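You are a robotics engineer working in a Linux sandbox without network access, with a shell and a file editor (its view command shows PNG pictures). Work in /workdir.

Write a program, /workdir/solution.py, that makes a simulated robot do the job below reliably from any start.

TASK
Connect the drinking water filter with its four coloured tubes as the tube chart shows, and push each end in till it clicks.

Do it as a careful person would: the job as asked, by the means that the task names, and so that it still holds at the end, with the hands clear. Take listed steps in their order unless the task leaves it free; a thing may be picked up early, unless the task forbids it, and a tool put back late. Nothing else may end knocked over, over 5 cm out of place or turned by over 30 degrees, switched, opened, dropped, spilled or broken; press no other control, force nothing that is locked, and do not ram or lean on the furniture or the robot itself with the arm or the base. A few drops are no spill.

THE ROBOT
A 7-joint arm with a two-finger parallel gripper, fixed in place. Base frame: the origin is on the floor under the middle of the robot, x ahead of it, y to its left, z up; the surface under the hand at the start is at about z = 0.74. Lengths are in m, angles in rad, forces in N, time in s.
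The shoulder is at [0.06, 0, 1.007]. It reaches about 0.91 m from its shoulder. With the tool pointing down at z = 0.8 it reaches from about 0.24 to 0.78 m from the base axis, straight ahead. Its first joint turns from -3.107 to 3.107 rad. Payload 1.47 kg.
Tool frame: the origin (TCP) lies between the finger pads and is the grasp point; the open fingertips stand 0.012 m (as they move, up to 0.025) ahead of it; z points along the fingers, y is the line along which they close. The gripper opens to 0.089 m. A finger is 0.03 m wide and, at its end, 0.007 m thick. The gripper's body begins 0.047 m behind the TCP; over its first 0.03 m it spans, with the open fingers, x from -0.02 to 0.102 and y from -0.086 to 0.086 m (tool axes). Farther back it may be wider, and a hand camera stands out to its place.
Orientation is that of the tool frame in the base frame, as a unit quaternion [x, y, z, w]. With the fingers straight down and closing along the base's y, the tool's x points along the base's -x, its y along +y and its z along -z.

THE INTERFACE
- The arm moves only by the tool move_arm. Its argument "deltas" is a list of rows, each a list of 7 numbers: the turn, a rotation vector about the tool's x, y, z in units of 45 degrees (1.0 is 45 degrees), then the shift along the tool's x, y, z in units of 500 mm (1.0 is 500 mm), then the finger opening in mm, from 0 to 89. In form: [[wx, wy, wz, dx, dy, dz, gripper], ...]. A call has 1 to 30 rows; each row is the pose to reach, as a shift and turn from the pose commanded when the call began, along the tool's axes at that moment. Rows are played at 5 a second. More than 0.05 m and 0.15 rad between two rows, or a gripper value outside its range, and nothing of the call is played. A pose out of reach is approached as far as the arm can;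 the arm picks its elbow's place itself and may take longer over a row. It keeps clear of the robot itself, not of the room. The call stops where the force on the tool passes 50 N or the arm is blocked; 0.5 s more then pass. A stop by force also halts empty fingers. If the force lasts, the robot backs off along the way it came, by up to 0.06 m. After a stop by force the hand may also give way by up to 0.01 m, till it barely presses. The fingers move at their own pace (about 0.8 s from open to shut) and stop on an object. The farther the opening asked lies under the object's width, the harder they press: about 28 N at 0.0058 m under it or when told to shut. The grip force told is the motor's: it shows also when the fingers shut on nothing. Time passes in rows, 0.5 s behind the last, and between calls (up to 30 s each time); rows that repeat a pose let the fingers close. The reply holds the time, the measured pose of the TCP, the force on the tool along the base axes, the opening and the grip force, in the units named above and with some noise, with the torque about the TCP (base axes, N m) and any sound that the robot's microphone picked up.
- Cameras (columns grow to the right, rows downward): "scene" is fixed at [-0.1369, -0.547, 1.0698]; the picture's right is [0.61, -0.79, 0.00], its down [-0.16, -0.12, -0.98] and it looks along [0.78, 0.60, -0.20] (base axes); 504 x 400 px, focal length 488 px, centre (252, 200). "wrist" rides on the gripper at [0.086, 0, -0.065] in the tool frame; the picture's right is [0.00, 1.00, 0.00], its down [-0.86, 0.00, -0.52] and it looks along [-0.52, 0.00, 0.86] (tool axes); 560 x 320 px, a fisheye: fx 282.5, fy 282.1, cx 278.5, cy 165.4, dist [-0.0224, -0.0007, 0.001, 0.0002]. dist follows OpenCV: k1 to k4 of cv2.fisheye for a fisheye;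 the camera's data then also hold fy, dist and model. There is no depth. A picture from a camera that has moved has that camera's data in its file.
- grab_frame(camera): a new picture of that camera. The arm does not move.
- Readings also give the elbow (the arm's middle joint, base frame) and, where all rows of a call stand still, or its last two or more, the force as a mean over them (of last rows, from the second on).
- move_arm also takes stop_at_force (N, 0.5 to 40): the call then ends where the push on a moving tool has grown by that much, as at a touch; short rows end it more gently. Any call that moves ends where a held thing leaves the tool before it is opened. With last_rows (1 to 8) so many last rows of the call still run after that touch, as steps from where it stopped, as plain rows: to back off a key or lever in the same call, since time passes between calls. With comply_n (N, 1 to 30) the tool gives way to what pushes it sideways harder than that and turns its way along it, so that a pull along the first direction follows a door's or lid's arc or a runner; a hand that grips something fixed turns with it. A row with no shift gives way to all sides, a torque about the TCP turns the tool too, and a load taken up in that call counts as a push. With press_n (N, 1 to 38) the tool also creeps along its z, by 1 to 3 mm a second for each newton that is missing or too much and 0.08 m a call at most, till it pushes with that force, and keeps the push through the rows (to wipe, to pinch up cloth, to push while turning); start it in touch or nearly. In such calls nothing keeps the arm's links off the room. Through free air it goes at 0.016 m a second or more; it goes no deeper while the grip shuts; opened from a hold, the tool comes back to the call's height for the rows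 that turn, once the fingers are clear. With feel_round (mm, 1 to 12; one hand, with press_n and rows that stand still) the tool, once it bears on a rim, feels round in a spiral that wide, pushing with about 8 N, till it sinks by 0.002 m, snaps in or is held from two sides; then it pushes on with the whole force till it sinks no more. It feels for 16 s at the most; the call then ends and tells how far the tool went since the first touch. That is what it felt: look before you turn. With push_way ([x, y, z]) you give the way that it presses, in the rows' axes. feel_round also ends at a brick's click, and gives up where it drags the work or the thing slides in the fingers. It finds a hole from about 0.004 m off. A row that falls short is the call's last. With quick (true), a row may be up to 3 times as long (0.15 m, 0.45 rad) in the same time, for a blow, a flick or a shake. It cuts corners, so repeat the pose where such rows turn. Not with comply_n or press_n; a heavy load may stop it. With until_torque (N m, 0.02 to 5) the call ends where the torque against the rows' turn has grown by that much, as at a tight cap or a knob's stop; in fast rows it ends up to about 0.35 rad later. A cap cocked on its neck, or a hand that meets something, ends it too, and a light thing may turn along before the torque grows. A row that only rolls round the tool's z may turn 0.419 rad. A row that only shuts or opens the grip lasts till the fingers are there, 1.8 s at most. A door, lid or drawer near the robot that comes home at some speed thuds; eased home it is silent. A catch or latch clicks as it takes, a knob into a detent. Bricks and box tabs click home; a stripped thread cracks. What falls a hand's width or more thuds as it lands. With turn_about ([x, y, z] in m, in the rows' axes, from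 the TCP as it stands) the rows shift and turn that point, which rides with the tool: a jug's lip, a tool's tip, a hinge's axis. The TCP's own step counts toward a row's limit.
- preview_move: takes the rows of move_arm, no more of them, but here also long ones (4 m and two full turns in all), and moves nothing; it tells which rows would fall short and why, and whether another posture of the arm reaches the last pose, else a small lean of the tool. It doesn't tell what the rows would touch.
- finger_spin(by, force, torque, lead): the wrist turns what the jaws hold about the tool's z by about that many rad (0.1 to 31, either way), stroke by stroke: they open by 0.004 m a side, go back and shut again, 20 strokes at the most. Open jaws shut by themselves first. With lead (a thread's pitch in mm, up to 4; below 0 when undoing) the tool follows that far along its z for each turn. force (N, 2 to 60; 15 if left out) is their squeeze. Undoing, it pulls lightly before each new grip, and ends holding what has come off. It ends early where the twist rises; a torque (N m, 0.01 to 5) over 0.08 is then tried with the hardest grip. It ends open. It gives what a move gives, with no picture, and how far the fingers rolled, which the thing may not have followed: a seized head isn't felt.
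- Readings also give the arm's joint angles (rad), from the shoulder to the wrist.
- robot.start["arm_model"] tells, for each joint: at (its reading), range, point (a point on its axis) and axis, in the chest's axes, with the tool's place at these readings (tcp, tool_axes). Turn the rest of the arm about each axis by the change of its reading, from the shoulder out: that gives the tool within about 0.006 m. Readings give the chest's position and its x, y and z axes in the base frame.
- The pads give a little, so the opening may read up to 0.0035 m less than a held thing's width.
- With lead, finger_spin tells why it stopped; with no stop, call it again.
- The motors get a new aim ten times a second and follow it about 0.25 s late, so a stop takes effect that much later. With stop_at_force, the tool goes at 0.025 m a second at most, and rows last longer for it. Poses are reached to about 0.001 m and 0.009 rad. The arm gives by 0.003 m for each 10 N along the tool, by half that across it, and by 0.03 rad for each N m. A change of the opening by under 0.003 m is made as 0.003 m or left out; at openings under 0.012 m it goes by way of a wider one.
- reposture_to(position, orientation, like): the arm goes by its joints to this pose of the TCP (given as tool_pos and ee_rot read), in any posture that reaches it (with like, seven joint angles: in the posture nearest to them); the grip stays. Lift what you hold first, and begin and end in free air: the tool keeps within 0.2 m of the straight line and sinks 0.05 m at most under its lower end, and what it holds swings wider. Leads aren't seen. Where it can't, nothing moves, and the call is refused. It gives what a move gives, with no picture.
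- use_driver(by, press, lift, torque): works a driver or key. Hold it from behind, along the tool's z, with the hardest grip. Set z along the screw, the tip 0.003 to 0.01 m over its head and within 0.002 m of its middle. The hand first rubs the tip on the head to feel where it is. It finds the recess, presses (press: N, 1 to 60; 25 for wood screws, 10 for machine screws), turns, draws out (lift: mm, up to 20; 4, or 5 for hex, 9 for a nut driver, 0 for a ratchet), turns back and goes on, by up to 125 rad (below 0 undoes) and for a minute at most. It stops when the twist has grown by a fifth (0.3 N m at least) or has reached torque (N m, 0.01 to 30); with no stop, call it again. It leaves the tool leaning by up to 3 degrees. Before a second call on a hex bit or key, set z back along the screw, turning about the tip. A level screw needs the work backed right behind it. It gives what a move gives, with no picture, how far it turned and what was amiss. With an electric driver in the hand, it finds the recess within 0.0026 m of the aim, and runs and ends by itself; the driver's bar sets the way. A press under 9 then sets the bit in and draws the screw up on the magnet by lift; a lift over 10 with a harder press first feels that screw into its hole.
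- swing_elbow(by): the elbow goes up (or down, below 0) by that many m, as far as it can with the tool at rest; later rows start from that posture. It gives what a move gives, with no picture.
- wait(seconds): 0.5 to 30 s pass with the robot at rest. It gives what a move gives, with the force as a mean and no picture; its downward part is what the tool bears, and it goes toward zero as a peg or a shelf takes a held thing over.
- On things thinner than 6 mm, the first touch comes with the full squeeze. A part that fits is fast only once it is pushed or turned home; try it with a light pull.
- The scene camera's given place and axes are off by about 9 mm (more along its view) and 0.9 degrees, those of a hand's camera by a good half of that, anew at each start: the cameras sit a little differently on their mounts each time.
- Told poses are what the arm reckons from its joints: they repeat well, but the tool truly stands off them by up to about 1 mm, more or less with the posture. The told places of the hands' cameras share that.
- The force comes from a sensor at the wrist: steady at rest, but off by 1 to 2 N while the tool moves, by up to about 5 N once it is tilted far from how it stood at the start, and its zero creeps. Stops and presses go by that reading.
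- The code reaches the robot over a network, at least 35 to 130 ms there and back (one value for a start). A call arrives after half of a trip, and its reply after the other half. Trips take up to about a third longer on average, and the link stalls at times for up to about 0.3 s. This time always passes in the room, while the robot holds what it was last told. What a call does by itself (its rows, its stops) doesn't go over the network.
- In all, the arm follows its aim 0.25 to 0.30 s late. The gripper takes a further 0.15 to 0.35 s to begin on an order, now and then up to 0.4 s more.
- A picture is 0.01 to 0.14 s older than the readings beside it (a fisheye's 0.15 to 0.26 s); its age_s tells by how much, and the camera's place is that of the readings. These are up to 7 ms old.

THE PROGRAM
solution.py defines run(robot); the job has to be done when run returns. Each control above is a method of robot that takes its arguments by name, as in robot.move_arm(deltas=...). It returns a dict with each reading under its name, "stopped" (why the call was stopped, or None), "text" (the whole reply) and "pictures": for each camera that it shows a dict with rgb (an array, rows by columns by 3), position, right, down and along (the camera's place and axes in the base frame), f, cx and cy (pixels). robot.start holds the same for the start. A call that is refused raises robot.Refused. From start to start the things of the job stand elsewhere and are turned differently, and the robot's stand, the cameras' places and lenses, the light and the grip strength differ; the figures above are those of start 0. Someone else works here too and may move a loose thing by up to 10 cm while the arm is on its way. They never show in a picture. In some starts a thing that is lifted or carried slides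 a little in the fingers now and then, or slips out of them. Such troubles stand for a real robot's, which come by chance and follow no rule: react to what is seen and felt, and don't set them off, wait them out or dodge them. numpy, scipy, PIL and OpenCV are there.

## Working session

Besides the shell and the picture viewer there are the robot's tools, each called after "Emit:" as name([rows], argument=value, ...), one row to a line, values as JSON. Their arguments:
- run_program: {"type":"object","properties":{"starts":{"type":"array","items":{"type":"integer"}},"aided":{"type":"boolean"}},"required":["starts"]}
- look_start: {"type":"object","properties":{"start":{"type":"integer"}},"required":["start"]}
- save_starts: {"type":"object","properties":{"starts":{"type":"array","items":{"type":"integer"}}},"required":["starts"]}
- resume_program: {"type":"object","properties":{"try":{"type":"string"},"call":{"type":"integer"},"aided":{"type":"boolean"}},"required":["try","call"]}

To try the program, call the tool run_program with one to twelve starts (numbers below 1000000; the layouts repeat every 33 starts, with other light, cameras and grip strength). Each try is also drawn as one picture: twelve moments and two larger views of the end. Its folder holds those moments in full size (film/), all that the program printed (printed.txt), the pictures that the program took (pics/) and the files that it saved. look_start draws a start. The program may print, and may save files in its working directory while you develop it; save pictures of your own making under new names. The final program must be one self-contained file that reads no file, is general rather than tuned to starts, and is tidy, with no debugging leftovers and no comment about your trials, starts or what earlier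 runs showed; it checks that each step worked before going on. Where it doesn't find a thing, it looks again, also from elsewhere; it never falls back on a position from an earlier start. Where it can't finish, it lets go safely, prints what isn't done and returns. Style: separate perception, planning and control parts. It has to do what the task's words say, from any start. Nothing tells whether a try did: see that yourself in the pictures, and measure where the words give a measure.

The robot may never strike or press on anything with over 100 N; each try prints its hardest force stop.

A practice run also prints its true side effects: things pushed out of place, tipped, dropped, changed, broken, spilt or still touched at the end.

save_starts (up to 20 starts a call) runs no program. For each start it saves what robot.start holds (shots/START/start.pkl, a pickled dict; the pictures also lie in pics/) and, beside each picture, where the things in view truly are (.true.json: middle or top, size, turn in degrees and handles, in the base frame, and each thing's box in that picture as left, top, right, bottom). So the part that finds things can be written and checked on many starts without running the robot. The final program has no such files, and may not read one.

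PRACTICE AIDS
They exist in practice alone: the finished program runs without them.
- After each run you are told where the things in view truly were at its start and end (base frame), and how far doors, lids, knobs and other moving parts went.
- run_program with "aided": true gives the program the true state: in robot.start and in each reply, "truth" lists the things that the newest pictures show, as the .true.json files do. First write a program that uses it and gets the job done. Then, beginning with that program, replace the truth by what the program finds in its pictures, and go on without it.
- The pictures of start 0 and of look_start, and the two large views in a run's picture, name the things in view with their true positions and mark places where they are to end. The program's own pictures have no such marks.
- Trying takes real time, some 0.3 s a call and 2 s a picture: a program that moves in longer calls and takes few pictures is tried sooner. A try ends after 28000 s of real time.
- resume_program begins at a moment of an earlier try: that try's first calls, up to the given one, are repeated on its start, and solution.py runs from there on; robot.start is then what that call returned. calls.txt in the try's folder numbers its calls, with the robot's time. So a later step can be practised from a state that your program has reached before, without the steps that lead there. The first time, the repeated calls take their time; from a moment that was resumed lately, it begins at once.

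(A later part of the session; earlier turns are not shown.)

View /workdir/viz/a.png

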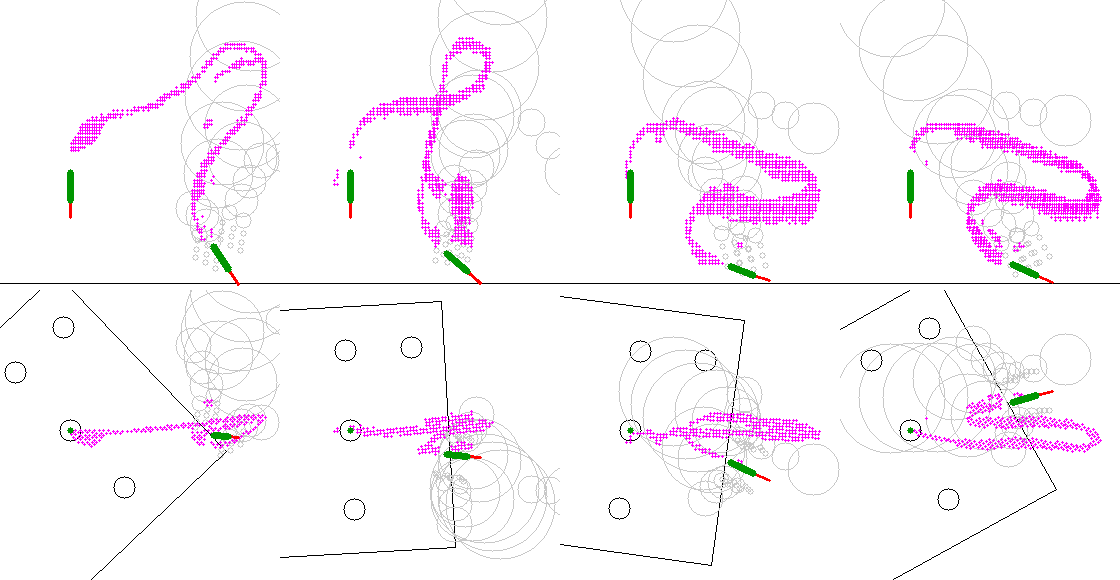

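```bash
cd /workdir && wc -l src/*.py && cat src/a_head.py src/b_view.py src/c_filter.py
```

```text
   98 src/a_head.py
   88 src/b_view.py
  131 src/c_filter.py
   24 src/d_colour.py
  236 src/e_ends.py
  140 src/g_geom.py
  138 src/h_room.py
  393 src/i_plan.py
  104 src/k_arm.py
  523 src/l_job.py
 1875 total
import functools
import itertools
from collections import namedtuple

import cv2
import numpy as np
from scipy.optimize import least_squares
from scipy.sparse.csgraph import connected_components
from scipy.spatial import cKDTree
from scipy.spatial.distance import cdist
from scipy.spatial.transform import Rotation

UP = np.array([0.0, 0.0, 1.0])
TABLE_Z = 0.74

# The tube chart. When one end is plugged in, the other comes to rest `aside` of it and up to `drop` lower,
# with the bend between them `reach` away and `rise` higher. A long tube's free end reaches the table,
# so it is set down `splay` farther out, clear of the filter.
Tube = namedtuple("Tube", "colour ports length aside drop reach rise splay")
TUBES = (Tube("yellow", ("SEDIMENT OUT", "CARBON IN"), 0.38, 0.07, 0.15, 0.135, 0.15, 0.09),
         Tube("green", ("CARBON OUT", "POLISH IN"), 0.38, 0.07, 0.15, 0.135, 0.15, 0.09),
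         Tube("red", ("SUPPLY", "SEDIMENT IN"), 0.28, 0.034, 0.021, 0.065, 0.145, 0.0),
         Tube("blue", ("POLISH OUT", "TAP"), 0.28, 0.034, 0.021, 0.065, 0.145, 0.0))

PORTS = {
    "SUPPLY": (-0.072, 0.185), "POLISH IN": (-0.072, 0.125), "CARBON IN": (0.0, 0.125),
    "SEDIMENT IN": (0.072, 0.125), "POLISH OUT": (-0.072, -0.125), "CARBON OUT": (0.0, -0.125),
    "SEDIMENT OUT": (0.072, -0.125), "TAP": (0.072, -0.185),
}
PORT_HEIGHT, BOARD_HEIGHT = 0.0763, 0.012
SLEEVE_LENGTH, SLEEVE_RADIUS, STEM_LENGTH = 0.025, 0.008, 0.016
# Front, back (along the axis, from the sleeve's front), radius, and whether it is coloured.
END_PARTS = ((STEM_LENGTH, 0.0, 0.0033, 0), (0.0, -SLEEVE_LENGTH, SLEEVE_RADIUS, 1),
             (-SLEEVE_LENGTH, -0.0285, 0.0055, 0), (-0.0285, -0.0325, 0.0043, 0), (-0.0325, -0.1, 0.0032, 1))
LYING_HEIGHT, TUBE_RADIUS, ARCH_SWAY = 0.0074, 0.0035, 0.3
MIN_MATCH = 0.66
OPENING, APPROACH = 0.031, 0.04
PADS, FINGERS = 18, 28
CARRY_Z, STATION_Z, SWING_HEIGHT, HOVER_PITCH = 1.05, 1.09, 0.07, -0.38
# Views for calibrating the hand camera: place along the filter, distance, azimuth and tilt in degrees.
SURVEY = ((0.14, 0.2, 140, 35), (0.14, 0.17, 60, 5), (0.0, 0.21, 0, 5), (-0.14, 0.17, -60, 5), (-0.14, 0.2, -140, 35))
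SCAN = ((0.52, 0.38), (0.35, 0.25), (0.55, 0.12), (0.32, 0.0), (0.55, -0.12), (0.35, -0.25), (0.52, -0.38))
STRETCH = (0.16, 0.632)
SLEEVE_WIDTHS, TUBE_WIDTHS = (0.0125, 0.0195), (0.002, 0.009)
HOME_HEIGHT = 0.0032
ROUNDS, ATTEMPTS, TOUCHES = 3, 3, 24
RIM_SPOTS = np.array([(0.0, 0.0055), (0.007, 0.005), (-0.007, 0.005)])
MAX_TWIST = np.radians(165)
SHOULDER = np.array([0.06, 0.0, 1.007])
CAMERA_AT = np.array([0.086, 0.0, -0.065])
CAMERA_PITCH = np.radians(31.2)


def unit(v):
    v = np.asarray(v, float)
    return v / (np.linalg.norm(v, axis=-1, keepdims=True) + 1e-12)


def wrap(angle):
    return (angle + np.pi) % (2 * np.pi) - np.pi


def heading(azimuth):
    return np.array([np.cos(azimuth), np.sin(azimuth), 0.0])


def azimuth_of(vector):
    return np.arctan2(vector[1], vector[0])


def turn(vector):
    return Rotation.from_rotvec(vector).as_matrix()


def hand_frame(azimuth, pitch=0.0, roll=0.0):
    """Tool axes with the camera towards `azimuth`; a positive pitch raises the camera."""
    (ca, cp, cr), (sa, sp, sr) = np.cos([azimuth, pitch, roll]), np.sin([azimuth, pitch, roll])
    return np.array([[ca, -sa, 0], [sa, ca, 0], [0, 0, 1]]) @ [[cp, sp * sr, sp * cr], [0, -cr, sr], [sp, -cp * sr, -cp * cr]]


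def hand_angles(frame):
    azimuth, pitch, roll = Rotation.from_matrix(frame).as_euler("ZYX")
    return np.array([azimuth, -pitch, wrap(roll - np.pi)])



def hand_balls(opening):
    """The hand as balls (x, y, z, radius) in the tool frame; the pads come first, then the links."""
    pads = [(x, side * (opening / 2 + 0.0035), z, 0.0035)
            for side in (-1, 1) for x in (-0.0115, 0.0, 0.0115) for z in (0.0215, 0.012, 0.002)]
    links = [(x, side * (opening / 2 + y), z, radius) for side in (-1, 1) for x, y, z, radius in (
        (-0.008, 0.007, -0.009, 0.008), (0.008, 0.007, -0.009, 0.008), (0.0, 0.011, -0.025, 0.016),
        (0.0, 0.02, -0.042, 0.016), (0.0, 0.036, -0.058, 0.017))]
    body = [(0.0, y, z, radius) for y in (-0.018, 0.018) for z, radius in ((-0.08, 0.032), (-0.115, 0.039))]
    wrist = [(0.0, 0.0, z, 0.05) for z in (-0.16, -0.205, -0.25)]
    camera = [(0.095, 0.0, -0.08, 0.024), (0.072, 0.0, -0.1, 0.013), (0.052, 0.0, -0.117, 0.013)]
    return np.array(pads + links + body + wrist + camera)

class View:
    """One picture with its camera's pose, corrected for the error of the camera's mount."""

    def __init__(self, picture, mount=np.zeros(6), cast=np.ones(3)):
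        self.rgb, self.cast = picture["rgb"], cast
        self.clear = np.ones(self.rgb.shape[:2], np.uint8)
        self.shares, self.thicknesses = {}, {}
        left, _, right = np.linalg.svd(np.column_stack([picture[k] for k in ("right", "down", "along")]))
        self.told_axes, self.told_place = left @ right, np.array(picture["position"], float)
        self.focal = np.array([picture["f"], picture.get("fy", picture["f"])])
        self.centre = np.array([picture["cx"], picture["cy"]])
        self.dist = picture.get("dist")
        self.remount(mount)

    def remount(self, mount):
        self.place = self.told_place + self.told_axes @ mount[:3]
        self.axes = self.told_axes @ turn(mount[3:])

    def _stretch(self, angle):
        a2, k = angle * angle, self.dist
        return 1 + a2 * (k[0] + a2 * (k[1] + a2 * (k[2] + a2 * k[3])))

    def project(self, points):
        q = (np.asarray(points) - self.place) @ self.axes
        if self.dist is None:
            return q[..., :2] / np.maximum(q[..., 2:], 1e-3) * self.focal + self.centre
        radius = np.hypot(q[..., 0], q[..., 1]) + 1e-12
        angle = np.arctan2(radius, q[..., 2])
        return q[..., :2] * (angle * self._stretch(angle) / radius)[..., None] * self.focal + self.centre

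    def pixels(self, points):
        return np.rint(self.project(points)).astype(int)

    def ray(self, pixels):
        m = (np.asarray(pixels, float) - self.centre) / self.focal
        if self.dist is None:
            return unit(np.concatenate([m, np.ones_like(m[..., :1])], -1)) @ self.axes.T
        radius = np.linalg.norm(m, axis=-1) + 1e-12
        angle = radius
        for _ in range(6):
            angle = radius / self._stretch(angle)
        local = np.concatenate([m * (np.sin(angle) / radius)[..., None], np.cos(angle)[..., None]], -1)
        return local @ self.axes.T

    def on_level(self, pixels, z):
        ray = self.ray(pixels)
        return self.place + ray * ((z - self.place[2]) / np.minimum(ray[..., 2], -1e-3))[..., None]

    def sample(self, points, image=None):
        """The picture's values where a 2-d array of points is seen."""
        uv = self.project(points).astype(np.float32)
        return cv2.remap(self.rgb if image is None else image, uv[..., 0], uv[..., 1], cv2.INTER_LINEAR)

    def plan(self, xs, ys, z, image=None):
        """The picture as a map of the level z."""
        x, y = np.meshgrid(xs, ys, indexing="ij")
        return self.sample(np.stack([x, y, np.full_like(x, z)], -1), image)

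    def hide(self, centres, radii):
        """Mark what balls in front of the camera cover."""
        for uv, centre, radius in zip(self.project(centres), centres, radii):
            size = 1.2 * self.focal[0] * radius / np.linalg.norm(centre - self.place)
            cv2.circle(self.clear, (int(uv[0]), int(uv[1])), int(size) + 2, 0, -1)

    def shows(self, pixels):
        inside = np.all((pixels >= 0) & (pixels < self.clear.shape[::-1]), axis=1)
        inside[inside] = self.clear[pixels[inside, 1], pixels[inside, 0]] > 0
        return inside

    def values(self, image, points):
        """An image's values where points are seen; nan where they are hidden."""
        uv = self.pixels(points)
        shown = self.shows(uv)
        uv[~shown] = 0
        return np.where(shown, image[uv[:, 1], uv[:, 0]], np.nan)

    def share(self, colour):
        if colour not in self.shares:
            self.shares[colour] = colour_share(cv2.GaussianBlur(self.rgb.astype(np.float32), (0, 0), 0.7) / self.cast, colour)
        return self.shares[colour]

    def thickness(self, colour):
        """Each pixel's distance from the edge of a colour."""
        if colour not in self.thicknesses:
            mask = cv2.medianBlur((self.share(colour) > 0.5).astype(np.uint8), 3)
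            self.thicknesses[colour] = cv2.distanceTransform(mask, cv2.DIST_L2, cv2.DIST_MASK_PRECISE)
        return self.thicknesses[colour]

class Filter:
    """Where the filter stands: middle of the port tops, and turn about the vertical."""

    def __init__(self, pose):
        self.pose = np.array(pose, float)
        self.axes = turn(UP * self.pose[3])
        self.table_z = self.pose[2] - PORT_HEIGHT

    def port(self, name):
        return self.pose[:3] + self.axes[:, :2] @ PORTS[name]

    def to_local(self, points):
        """Points in the filter's axes, with z counted from the table."""
        return (points - [self.pose[0], self.pose[1], self.table_z]) @ self.axes

    def to_base(self, points):
        return np.asarray(points) @ self.axes.T + [self.pose[0], self.pose[1], self.table_z]


def ring_response(grey, step):
    """How well each place of a map matches a port's bullseye; its glinting middle is left out."""
    half = int(0.0098 / step)
    radius = np.hypot(*np.mgrid[-half:half + 1, -half:half + 1]) * step
    pattern = np.where((radius < 0.0038) | ((radius > 0.0058) & (radius < 0.0082)), 0.3, 1.0)
    pattern = cv2.GaussianBlur(pattern.astype(np.float32), (0, 0), 0.0005 / step)
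    mask = ((radius > 0.004) & (radius < 0.0094)).astype(np.float32)
    pattern = (pattern - pattern[mask > 0].mean()) * mask
    mean = cv2.filter2D(grey, -1, mask / mask.sum())
    spread = cv2.filter2D(grey * grey, -1, mask / mask.sum()) - mean * mean
    return cv2.filter2D(grey, -1, pattern) / np.sqrt((np.maximum(spread, 0) + 9) * mask.sum() * (pattern ** 2).sum())


def find_ring(view, near, reach):
    """Pixel of the bullseye within `reach` of a point, or None."""
    if unit(view.place - near)[2] < 0.5:
        return None
    step, rim = 0.0004, 25
    grid = np.arange(-int(reach / step) - rim, int(reach / step) + rim + 1) * step
    grey = view.plan(near[0] + grid, near[1] + grid, near[2]).astype(np.float32).mean(-1)
    score = ring_response(grey, step)
    inner = score[rim:-rim, rim:-rim]
    i, j = np.array(np.unravel_index(inner.argmax(), inner.shape)) + rim
    if score[i, j] < 0.68 or score[i, j] < score[i - 1:i + 2, j - 1:j + 2].max():
        return None
    shift = [0.5 * (a - c) / (a - 2 * b + c - 1e-9) for a, b, c in (score[i - 1:i + 2, j], score[i, j - 1:j + 2])]
    return view.project(near + [grid[i] + shift[0] * step, grid[j] + shift[1] * step, 0.0])


def cartridge_pattern(yaw, step):
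    """Brightness and tealness of the three cartridges seen from above, each with a mean of zero."""
    half = int(0.15 / step)
    grid = np.moveaxis(np.mgrid[-half:half + 1, -half:half + 1], 0, -1) * step @ turn(UP * yaw)[:2, :2]
    across, along = grid[..., 0], np.abs(grid[..., 1])
    inside = (np.abs(across) < 0.095) & (along < 0.112)
    bright, teal = np.full(across.shape, 0.3), np.zeros(across.shape)
    for row, label_bright, label_teal in ((-0.072, 0.55, 1.0), (0.0, 0.35, 0.0), (0.072, 0.45, -0.4)):
        body = (np.abs(across - row) < 0.025) & (along < 0.103)
        bright[body & ((along < 0.074) | (along > 0.088))] = 0.9
        label = body & (along < 0.066) & (across - row < 0.015)
        bright[label], teal[label] = label_bright, label_teal
    layers = [(cv2.GaussianBlur(p, (0, 0), 1.0) - p[inside].mean()) * inside for p in (bright, teal)]
    return [(p / np.linalg.norm(p)).astype(np.float32) for p in layers], (inside / inside.sum()).astype(np.float32)


def search_filter(view, table_z=TABLE_Z):
    """The filter's rough place from the pattern of its cartridges, or None."""
    step = 0.003
    xs, ys = np.arange(0.15, 1.0, step), np.arange(-0.55, 0.6, step)
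    picture = view.plan(xs, ys, table_z + 0.062, cv2.GaussianBlur(view.rgb, (0, 0), 1.2)).astype(np.float32)
    layers = (picture.mean(-1) / 255, (picture[..., 1] - picture[..., 0]) / (picture[..., :2].sum(-1) + 30))
    best_score, best_pose = 0.0, None
    for yaw in np.radians(np.arange(-60, 61, 3)):
        patterns, window = cartridge_pattern(yaw, step)
        score = 1.0
        for layer, pattern in zip(layers, patterns):
            spread = cv2.filter2D(layer * layer, -1, window) - cv2.filter2D(layer, -1, window) ** 2
            scale = np.sqrt((np.maximum(spread, 0) + 0.03 ** 2) * np.count_nonzero(window))
            score = score * np.maximum(cv2.filter2D(layer, -1, pattern) / scale, 0)
        i, j = np.unravel_index(score.argmax(), score.shape)
        if score[i, j] > best_score:
            best_score, best_pose = score[i, j], [xs[i], ys[j], table_z + PORT_HEIGHT, yaw]
    print("search", round(float(best_score), 2), np.round(best_pose, 3))  #DBG
    return Filter(best_pose) if best_score > 0.2 else None


def sight_rings(views, unit_pose, reach):
    """(view, port, pixel) for each bullseye seen near where the filter's pose puts it."""
    sightings = [(view, name, find_ring(view, unit_pose.port(name), reach)) for view in views for name in PORTS]
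    return [s for s in sightings if s[2] is not None]


def calibrate(views, rough):
    """Fit the hand camera's mount and the filter's pose to the bullseyes in several views."""
    x = np.concatenate([np.zeros(6), rough.pose])
    prior = np.array([0.005] * 3 + [0.009] * 3)
    for reach in (0.02, 0.006, 0.003):
        sightings = sight_rings(views, Filter(x[6:]), reach)
        if len(sightings) < 12:
            return None

        def misfit(x):
            for view in views:
                view.remount(x[:6])
            pose = Filter(x[6:])
            pixels = [view.project(pose.port(name)) - pixel for view, name, pixel in sightings]
            return np.concatenate(pixels + [0.3 * x[:6] / prior, [0.3 * (pose.table_z - TABLE_Z) / 0.002]])

        x = least_squares(misfit, x, loss="cauchy", f_scale=1.0 if reach < 0.01 else 3.0, x_scale=0.001).x
        errors = np.linalg.norm(misfit(x)[:-7].reshape(-1, 2), axis=1)
    print("cal", len(errors), np.round(np.sqrt(np.mean(errors**2)), 2), np.round(errors.max(), 2), np.round(x[:6] * 1000, 1), np.round(x[6:], 4))  #DBG
    return (x[:6], Filter(x[6:])) if np.sum(errors < 1.0) >= 12 else None



def refit_filter(views, guess, reaches):
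    """The filter's pose from the bullseyes seen near a guess, with how many of them agree."""
    pose, agreeing = guess, 0
    for reach in reaches:
        sightings = sight_rings(views, pose, reach)
        if not sightings:
            return guess, 0
        seen = np.array([view.on_level(pixel, guess.pose[2]) for view, _, pixel in sightings])

        def misfit(x):
            trial = Filter(guess.pose + [x[0], x[1], 0.0, x[2] / 0.15])
            return np.append((seen - [trial.port(name) for _, name, _ in sightings])[:, :2], x * [0.01, 0.01, 0.1])

        x = least_squares(misfit, np.zeros(3), loss="cauchy", f_scale=reach / 4, x_scale=0.001).x
        pose = Filter(guess.pose + [x[0], x[1], 0.0, x[2] / 0.15])
        agreeing = int(np.sum(np.linalg.norm(misfit(x)[:-3].reshape(-1, 2), axis=1) < 0.002))
    return pose, agreeing
```

```bash
cd /workdir && cat src/d_colour.py src/e_ends.py
```

```text
def white_balance(view, filter_):
    """The camera's colour cast, read off the white caps of the cartridges."""
    caps = [[(row + dx, side * y, 0.062) for y in np.linspace(0.06, 0.105, 16) for dx in (-0.01, 0.0, 0.01)]
            for row in (-0.072, 0.0, 0.072) for side in (1, -1)]
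    pixels = view.sample(filter_.to_base(caps)).reshape(-1, 3).astype(float) + 1
    pixels = pixels[pixels.max(1) < 252]
    white = pixels[pixels.sum(1) >= np.percentile(pixels.sum(1), 65)]
    return np.median(white / white[:, 1:2], axis=0)


def colour_share(rgb, colour):
    """From 0 to 1: how surely white-balanced pixels have a tube's colour."""
    logs = np.log(rgb + 5.0)
    red, blue = logs[..., 0] - logs[..., 1], logs[..., 2] - logs[..., 1]
    if colour == "red":
        margin = np.minimum(red - 0.55, red + blue - 0.15) / 0.4
    elif colour == "yellow":
        margin = np.minimum((-blue - 0.42 - 0.7 * np.maximum(red, 0.15)) / 0.3, (red + 0.12) / 0.15)
    elif colour == "green":
        margin = np.minimum((-red - 0.13) / 0.25, (0.3 * red - blue - 0.03) / 0.1)
    else:
        margin = np.minimum(blue - 0.22, blue - red - 0.3) / 0.25
    return np.clip(0.5 + margin, 0, 1).astype(np.float32)


class End:
    """A tube end: the front of its sleeve, and the way its stem points."""

    def __init__(self, shoulder, axis):
        self.shoulder, self.axis, self.match, self.views = np.array(shoulder, float), unit(axis), 0.0, []
        self.middle = self.shoulder - self.axis * SLEEVE_LENGTH / 2

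    def moved(self, motion):
        """The same end after a rigid motion, given as a function of points."""
        return End(motion(self.shoulder), motion(self.shoulder + self.axis) - motion(self.shoulder))


def draw_end(end, place, rays, blur, spread=0.0):
    """For rays from a place: how much they show an end's colour, and whether they pass near its outline."""
    offset = place - end.shoulder
    cos = rays @ end.axis
    sin = np.sqrt(np.maximum(1 - cos * cos, 1e-4))
    aside = np.abs(rays @ np.cross(end.axis, offset)) / sin
    along = (offset @ end.axis - (rays @ offset) * cos) / (sin * sin)

    def inside(front, back, radius):
        bulge = np.sqrt(np.maximum(radius ** 2 - aside ** 2, 0)) * np.abs(cos)
        return np.minimum(radius - aside, np.minimum(front - along, along - back) * sin + bulge)

    colour = np.zeros(len(rays))
    for front, back, radius, coloured in END_PARTS[::-1 if (end.middle - place) @ end.axis < 0 else 1]:
        edge = spread if coloured else -spread
        colour += (coloured - colour) * np.clip(0.5 + (inside(front, back, radius) + edge) / blur, 0, 1)
    return colour, inside(0.006, -0.045, SLEEVE_RADIUS + 0.004) > 0


def patch_of(view, end, colour):
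    """Rays and colour of the unhidden pixels round an end, and their spacing there."""
    pixel = np.linalg.norm(end.middle - view.place) / view.focal[0]
    stride, reach = max(1, int(0.0009 / pixel)), int(0.04 / pixel)
    uv = np.mgrid[-reach:reach + 1:stride, -reach:reach + 1:stride].reshape(2, -1).T + view.project(end.middle).astype(int)
    uv = uv[view.shows(uv)]
    rays = view.ray(uv)
    near = draw_end(end, view.place, rays, pixel)[1]
    return view.place, rays[near], view.share(colour)[uv[near, 1], uv[near, 0]], 2.2 * pixel


def overlap(end, patch):
    """From 0 to 1: how well an end explains the colour round it."""
    place, rays, seen, blur = patch
    drawn = draw_end(end, place, rays, blur)[0]
    return np.minimum(drawn, seen).sum() / (np.maximum(drawn, seen).sum() + 5)


def fit_end(views, guess, colour, level=None):
    """The end that best explains the views; with a level, one that lies flat with its axis at that height."""
    end = guess
    for widen in (3.0, 1.5, 1.0):
        patches = [patch_of(view, end, colour) for view in views]
        across = np.linalg.svd(end.axis[None])[2][1:]
        start = end

        def moved(x):
            axis = unit(start.axis + x[3:5] @ across / 0.02)
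            return End(start.middle + x[:3] + axis * SLEEVE_LENGTH / 2, axis)

        def misfit(x):
            trial = moved(x)
            terms = [draw_end(trial, place, rays, blur * widen, x[5])[0] - seen for place, rays, seen, blur in patches]
            flat = [] if level is None else [(trial.middle[2] - level) / 0.0001, trial.axis[2] / 0.005]
            return np.concatenate(terms + [flat, x / 0.01, [x[5] / 0.001]])

        end = moved(least_squares(misfit, np.zeros(6), jac=lambda x: slopes(misfit, x), x_scale=0.001,
                                  max_nfev=12, ftol=1e-3).x)
    end.match, end.views = float(np.mean([overlap(end, patch_of(view, end, colour)) for view in views])), views
    return end


def lies_flat(end, level):
    return abs(end.axis[2]) < 0.1 and abs(end.middle[2] - level) < 0.003


def slopes(function, x, step=5e-5):
    here = function(x)
    return np.column_stack([(function(x + shift) - here) / step for shift in np.eye(len(x)) * step])


def sleeve_likeness(view, colour, points):
    """From 0 to 1: whether the colour is as thick as a sleeve where the points are seen; nan where hidden."""
    radius = (view.values(view.thickness(colour), points) + 0.5) * np.linalg.norm(points - view.place, axis=1) / view.focal[0]
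    return np.clip(np.minimum(radius - 0.004, 0.017 - radius) / 0.003, 0, 1)


def thick_spots(view, colour):
    """Pixels where a colour is locally at its thickest."""
    thickness = view.thickness(colour)
    peaks = (thickness >= 2.5) & (thickness >= cv2.dilate(thickness, np.ones((5, 5))))
    return np.argwhere(peaks)[:, ::-1]


def best_apart(points, scores, gap, count):
    """The best of some points that lie a gap apart."""
    chosen = []
    while len(chosen) < count and len(points):
        chosen.append(points[scores.argmax()])
        far = np.linalg.norm(points - chosen[-1], axis=1) > gap
        points, scores = points[far], scores[far]
    return chosen


def likely_axes(views, colour, spot, axes):
    """The ways a stem may point from a spot: colour runs on behind it as a tube, and stops ahead."""
    offsets = np.array([-0.042, -0.036, -0.03, -0.025, -0.008, 0.008, 0.021, 0.027])
    weights = np.array([0.5, 1.0, 1.0, 1.0, 1.0, 1.0, -0.7, -0.7])
    points = spot + axes[:, None] * offsets[:, None]
    score = sum(view.sample(points, cv2.GaussianBlur(view.share(colour), (0, 0), 2.0)) @ weights for view in views)
    return best_apart(axes, score, 0.4, 3)


def parallax(views, point):
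    """The widest angle between the lines of sight to a point."""
    sights = unit([view.place - point for view in views]).reshape(-1, 3)
    return np.arccos(np.min(sights @ sights.T, initial=1.0))


def find_ends(views, colour, allowed):
    """The ends of a colour that two or more views show, the best first."""
    depths = np.geomspace(0.08, 0.55, 260)
    points = np.concatenate([(view.place + view.ray(thick_spots(view, colour))[:, None] * depths[:, None]).reshape(-1, 3)
                             for view in views])
    points = points[allowed(points)]
    likeness = np.sort([np.nan_to_num(sleeve_likeness(view, colour, points)) for view in views], axis=0)
    agreed = likeness[-2] > 0.4
    axes = unit([v for v in itertools.product(range(-8, 9), repeat=3) if np.abs(v).max() == 8])
    ends = []
    for spot in best_apart(points[agreed], likeness.sum(0)[agreed], 0.016, 5):
        seeing = [view for view in views if sleeve_likeness(view, colour, spot[None])[0] > 0.4]
        if parallax(seeing, spot) > 0.3:
            ends += [refined(fit_end(seeing, End(spot + axis * SLEEVE_LENGTH / 2, axis), colour), colour)
                     for axis in likely_axes(seeing, colour, spot, axes)]
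    distinct = []
    for end in sorted(ends, key=lambda end: -end.match - 0.06 * len(end.views)):
        own = [view for view in end.views if not any(in_line(view, end, other) for other in distinct)]
        if end.match > MIN_MATCH and len(own) >= 2:
            distinct.append(end)
    return distinct


def in_line(view, end, other):
    return np.linalg.norm(np.cross(unit(other.middle - view.place), end.middle - view.place)) < 0.012


def refined(end, colour):
    """An end fitted again without the view that shows it worst, if that is partly blocked and can be spared."""
    matches = [overlap(end, patch_of(view, end, colour)) for view in end.views]
    rest = [view for view, match in zip(end.views, matches) if match > min(matches)]
    return fit_end(rest, end, colour) if min(matches) < MIN_MATCH and parallax(rest, end.middle) > 0.3 else end


def likely_places(views, colour, room, allowed):
    """Places worth a closer look: where an end may rest on the table or the filter."""
    points = []
    for view in views:
        rays, depths = view.ray(thick_spots(view, colour)), 0.08
        for _ in range(12):
            depths = np.minimum(depths + room.solid(view.place + rays * np.reshape(depths, (-1, 1))) - LYING_HEIGHT, 2.0)
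        points.append(view.place + rays * depths[:, None])
    points = np.concatenate(points)
    points = points[allowed(points) & (points[:, 2] < room.filter.pose[2] + 0.02)]
    score = np.nansum([sleeve_likeness(view, colour, points) - 0.45 for view in views], axis=0)
    spots = np.array(best_apart(points[score > 0.2], score[score > 0.2], 0.016, 5)).reshape(-1, 3)
    places = []
    while len(spots):
        pair = np.flatnonzero(np.linalg.norm(spots - spots[0], axis=1) < 0.08)
        places.append(spots[pair[:2]].mean(0))
        spots = np.delete(spots, pair, axis=0)
    return places


def lying_tube(views, colour, level, allowed):
    """Points on a level that have a colour in at least two views."""
    points = np.concatenate([view.on_level(np.argwhere(view.thickness(colour) > 0)[::3, ::-1], level) for view in views])
    points = np.unique(np.round(points[allowed(points)] / 0.003), axis=0) * 0.003
    votes = sum(np.nan_to_num(view.values(view.share(colour), points)) > 0.5 for view in views)
    return points[votes >= 2]


def trace_tube(views, colour, top, allowed):
    """The middle line of a tube that rises from a port: what has its colour in all views that show it."""
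    points = top + np.mgrid[-0.21:0.21:0.003, -0.21:0.21:0.003, -0.072:0.21:0.003].reshape(3, -1).T
    votes = np.zeros(len(points))
    for view in views:
        seen = view.values(cv2.dilate(view.share(colour), np.ones((3, 3))), points)
        possible = ~(seen < 0.5)
        points, votes = points[possible], (votes + (seen >= 0.5))[possible]
    points = points[(votes >= 2) & allowed(points)]
    middles = np.reshape([points[near].mean(0) for near in cKDTree(points).query_ball_point(points, 0.007)], (-1, 3))
    points = np.concatenate([[top + UP * 0.04], np.unique(np.round(middles / 0.003), axis=0) * 0.003])
    tree = cKDTree(points)
    labels = connected_components(tree.sparse_distance_matrix(tree, 0.03))[1]
    return points[labels == labels[0]][1:]


def straight_pieces(points):
    """Straight pieces of a tube, each as a sleeve in its place would be."""
    pieces = []
    for centre in best_apart(points, np.zeros(len(points)), 0.015, 40):
        near = points[np.linalg.norm(points - centre, axis=1) < 0.02]
        if len(near) > 10:
            spreads, axes = np.linalg.eigh(np.cov(near.T))
            if spreads[1] < 0.0032 ** 2 and spreads[2] > 0.009 ** 2:
                pieces += [End(near.mean(0) + axis * SLEEVE_LENGTH / 2, axis) for axis in (axes[:, 2], -axes[:, 2])]
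    return pieces


def colour_near(view, colour, spot, radius):
    """The area of a colour that a view shows round a spot."""
    rays = view.ray(np.argwhere(view.thickness(colour) > 0)[:, ::-1])
    distance = np.linalg.norm(spot - view.place)
    return np.sum(np.linalg.norm(rays * distance + view.place - spot, axis=1) < radius) * (distance / view.focal[0]) ** 2


def plug_height(view, colour, top):
    """How far a sleeve stands over a port's top, infinite where none is seen."""
    heights = np.arange(-0.003, STEM_LENGTH, 0.0005)
    patch = patch_of(view, End(top + UP * 0.003, -UP), colour)
    matches = [overlap(End(top + UP * height, -UP), patch) for height in heights]
    print("  plug", colour, round(max(matches), 2), round(heights[np.argmax(matches)] * 1000, 1))  #DBG
    return heights[np.argmax(matches)] if max(matches) > 0.45 else np.inf


def standing_height(views, colour, top):
    """A plug's height over its port from several views: infinite if the port is empty, None if they do not tell."""
    plug = End(top + UP * 0.002, -UP)
    seeing = [view for view in views if overlap(plug, patch_of(view, plug, colour)) > 0.3]
    if parallax(seeing, top) > 0.3:
        plug = refined(fit_end(seeing, plug, colour), colour)
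        print("   stand", len(plug.views), round(plug.match, 2), ((plug.shoulder - top) * 1000).round(1))  #DBG
        return plug.middle[2] - SLEEVE_LENGTH / 2 - top[2] if plug.match > 0.75 else None
    return np.inf if not seeing and any(find_ring(view, top, 0.004) is not None for view in views) else None
```

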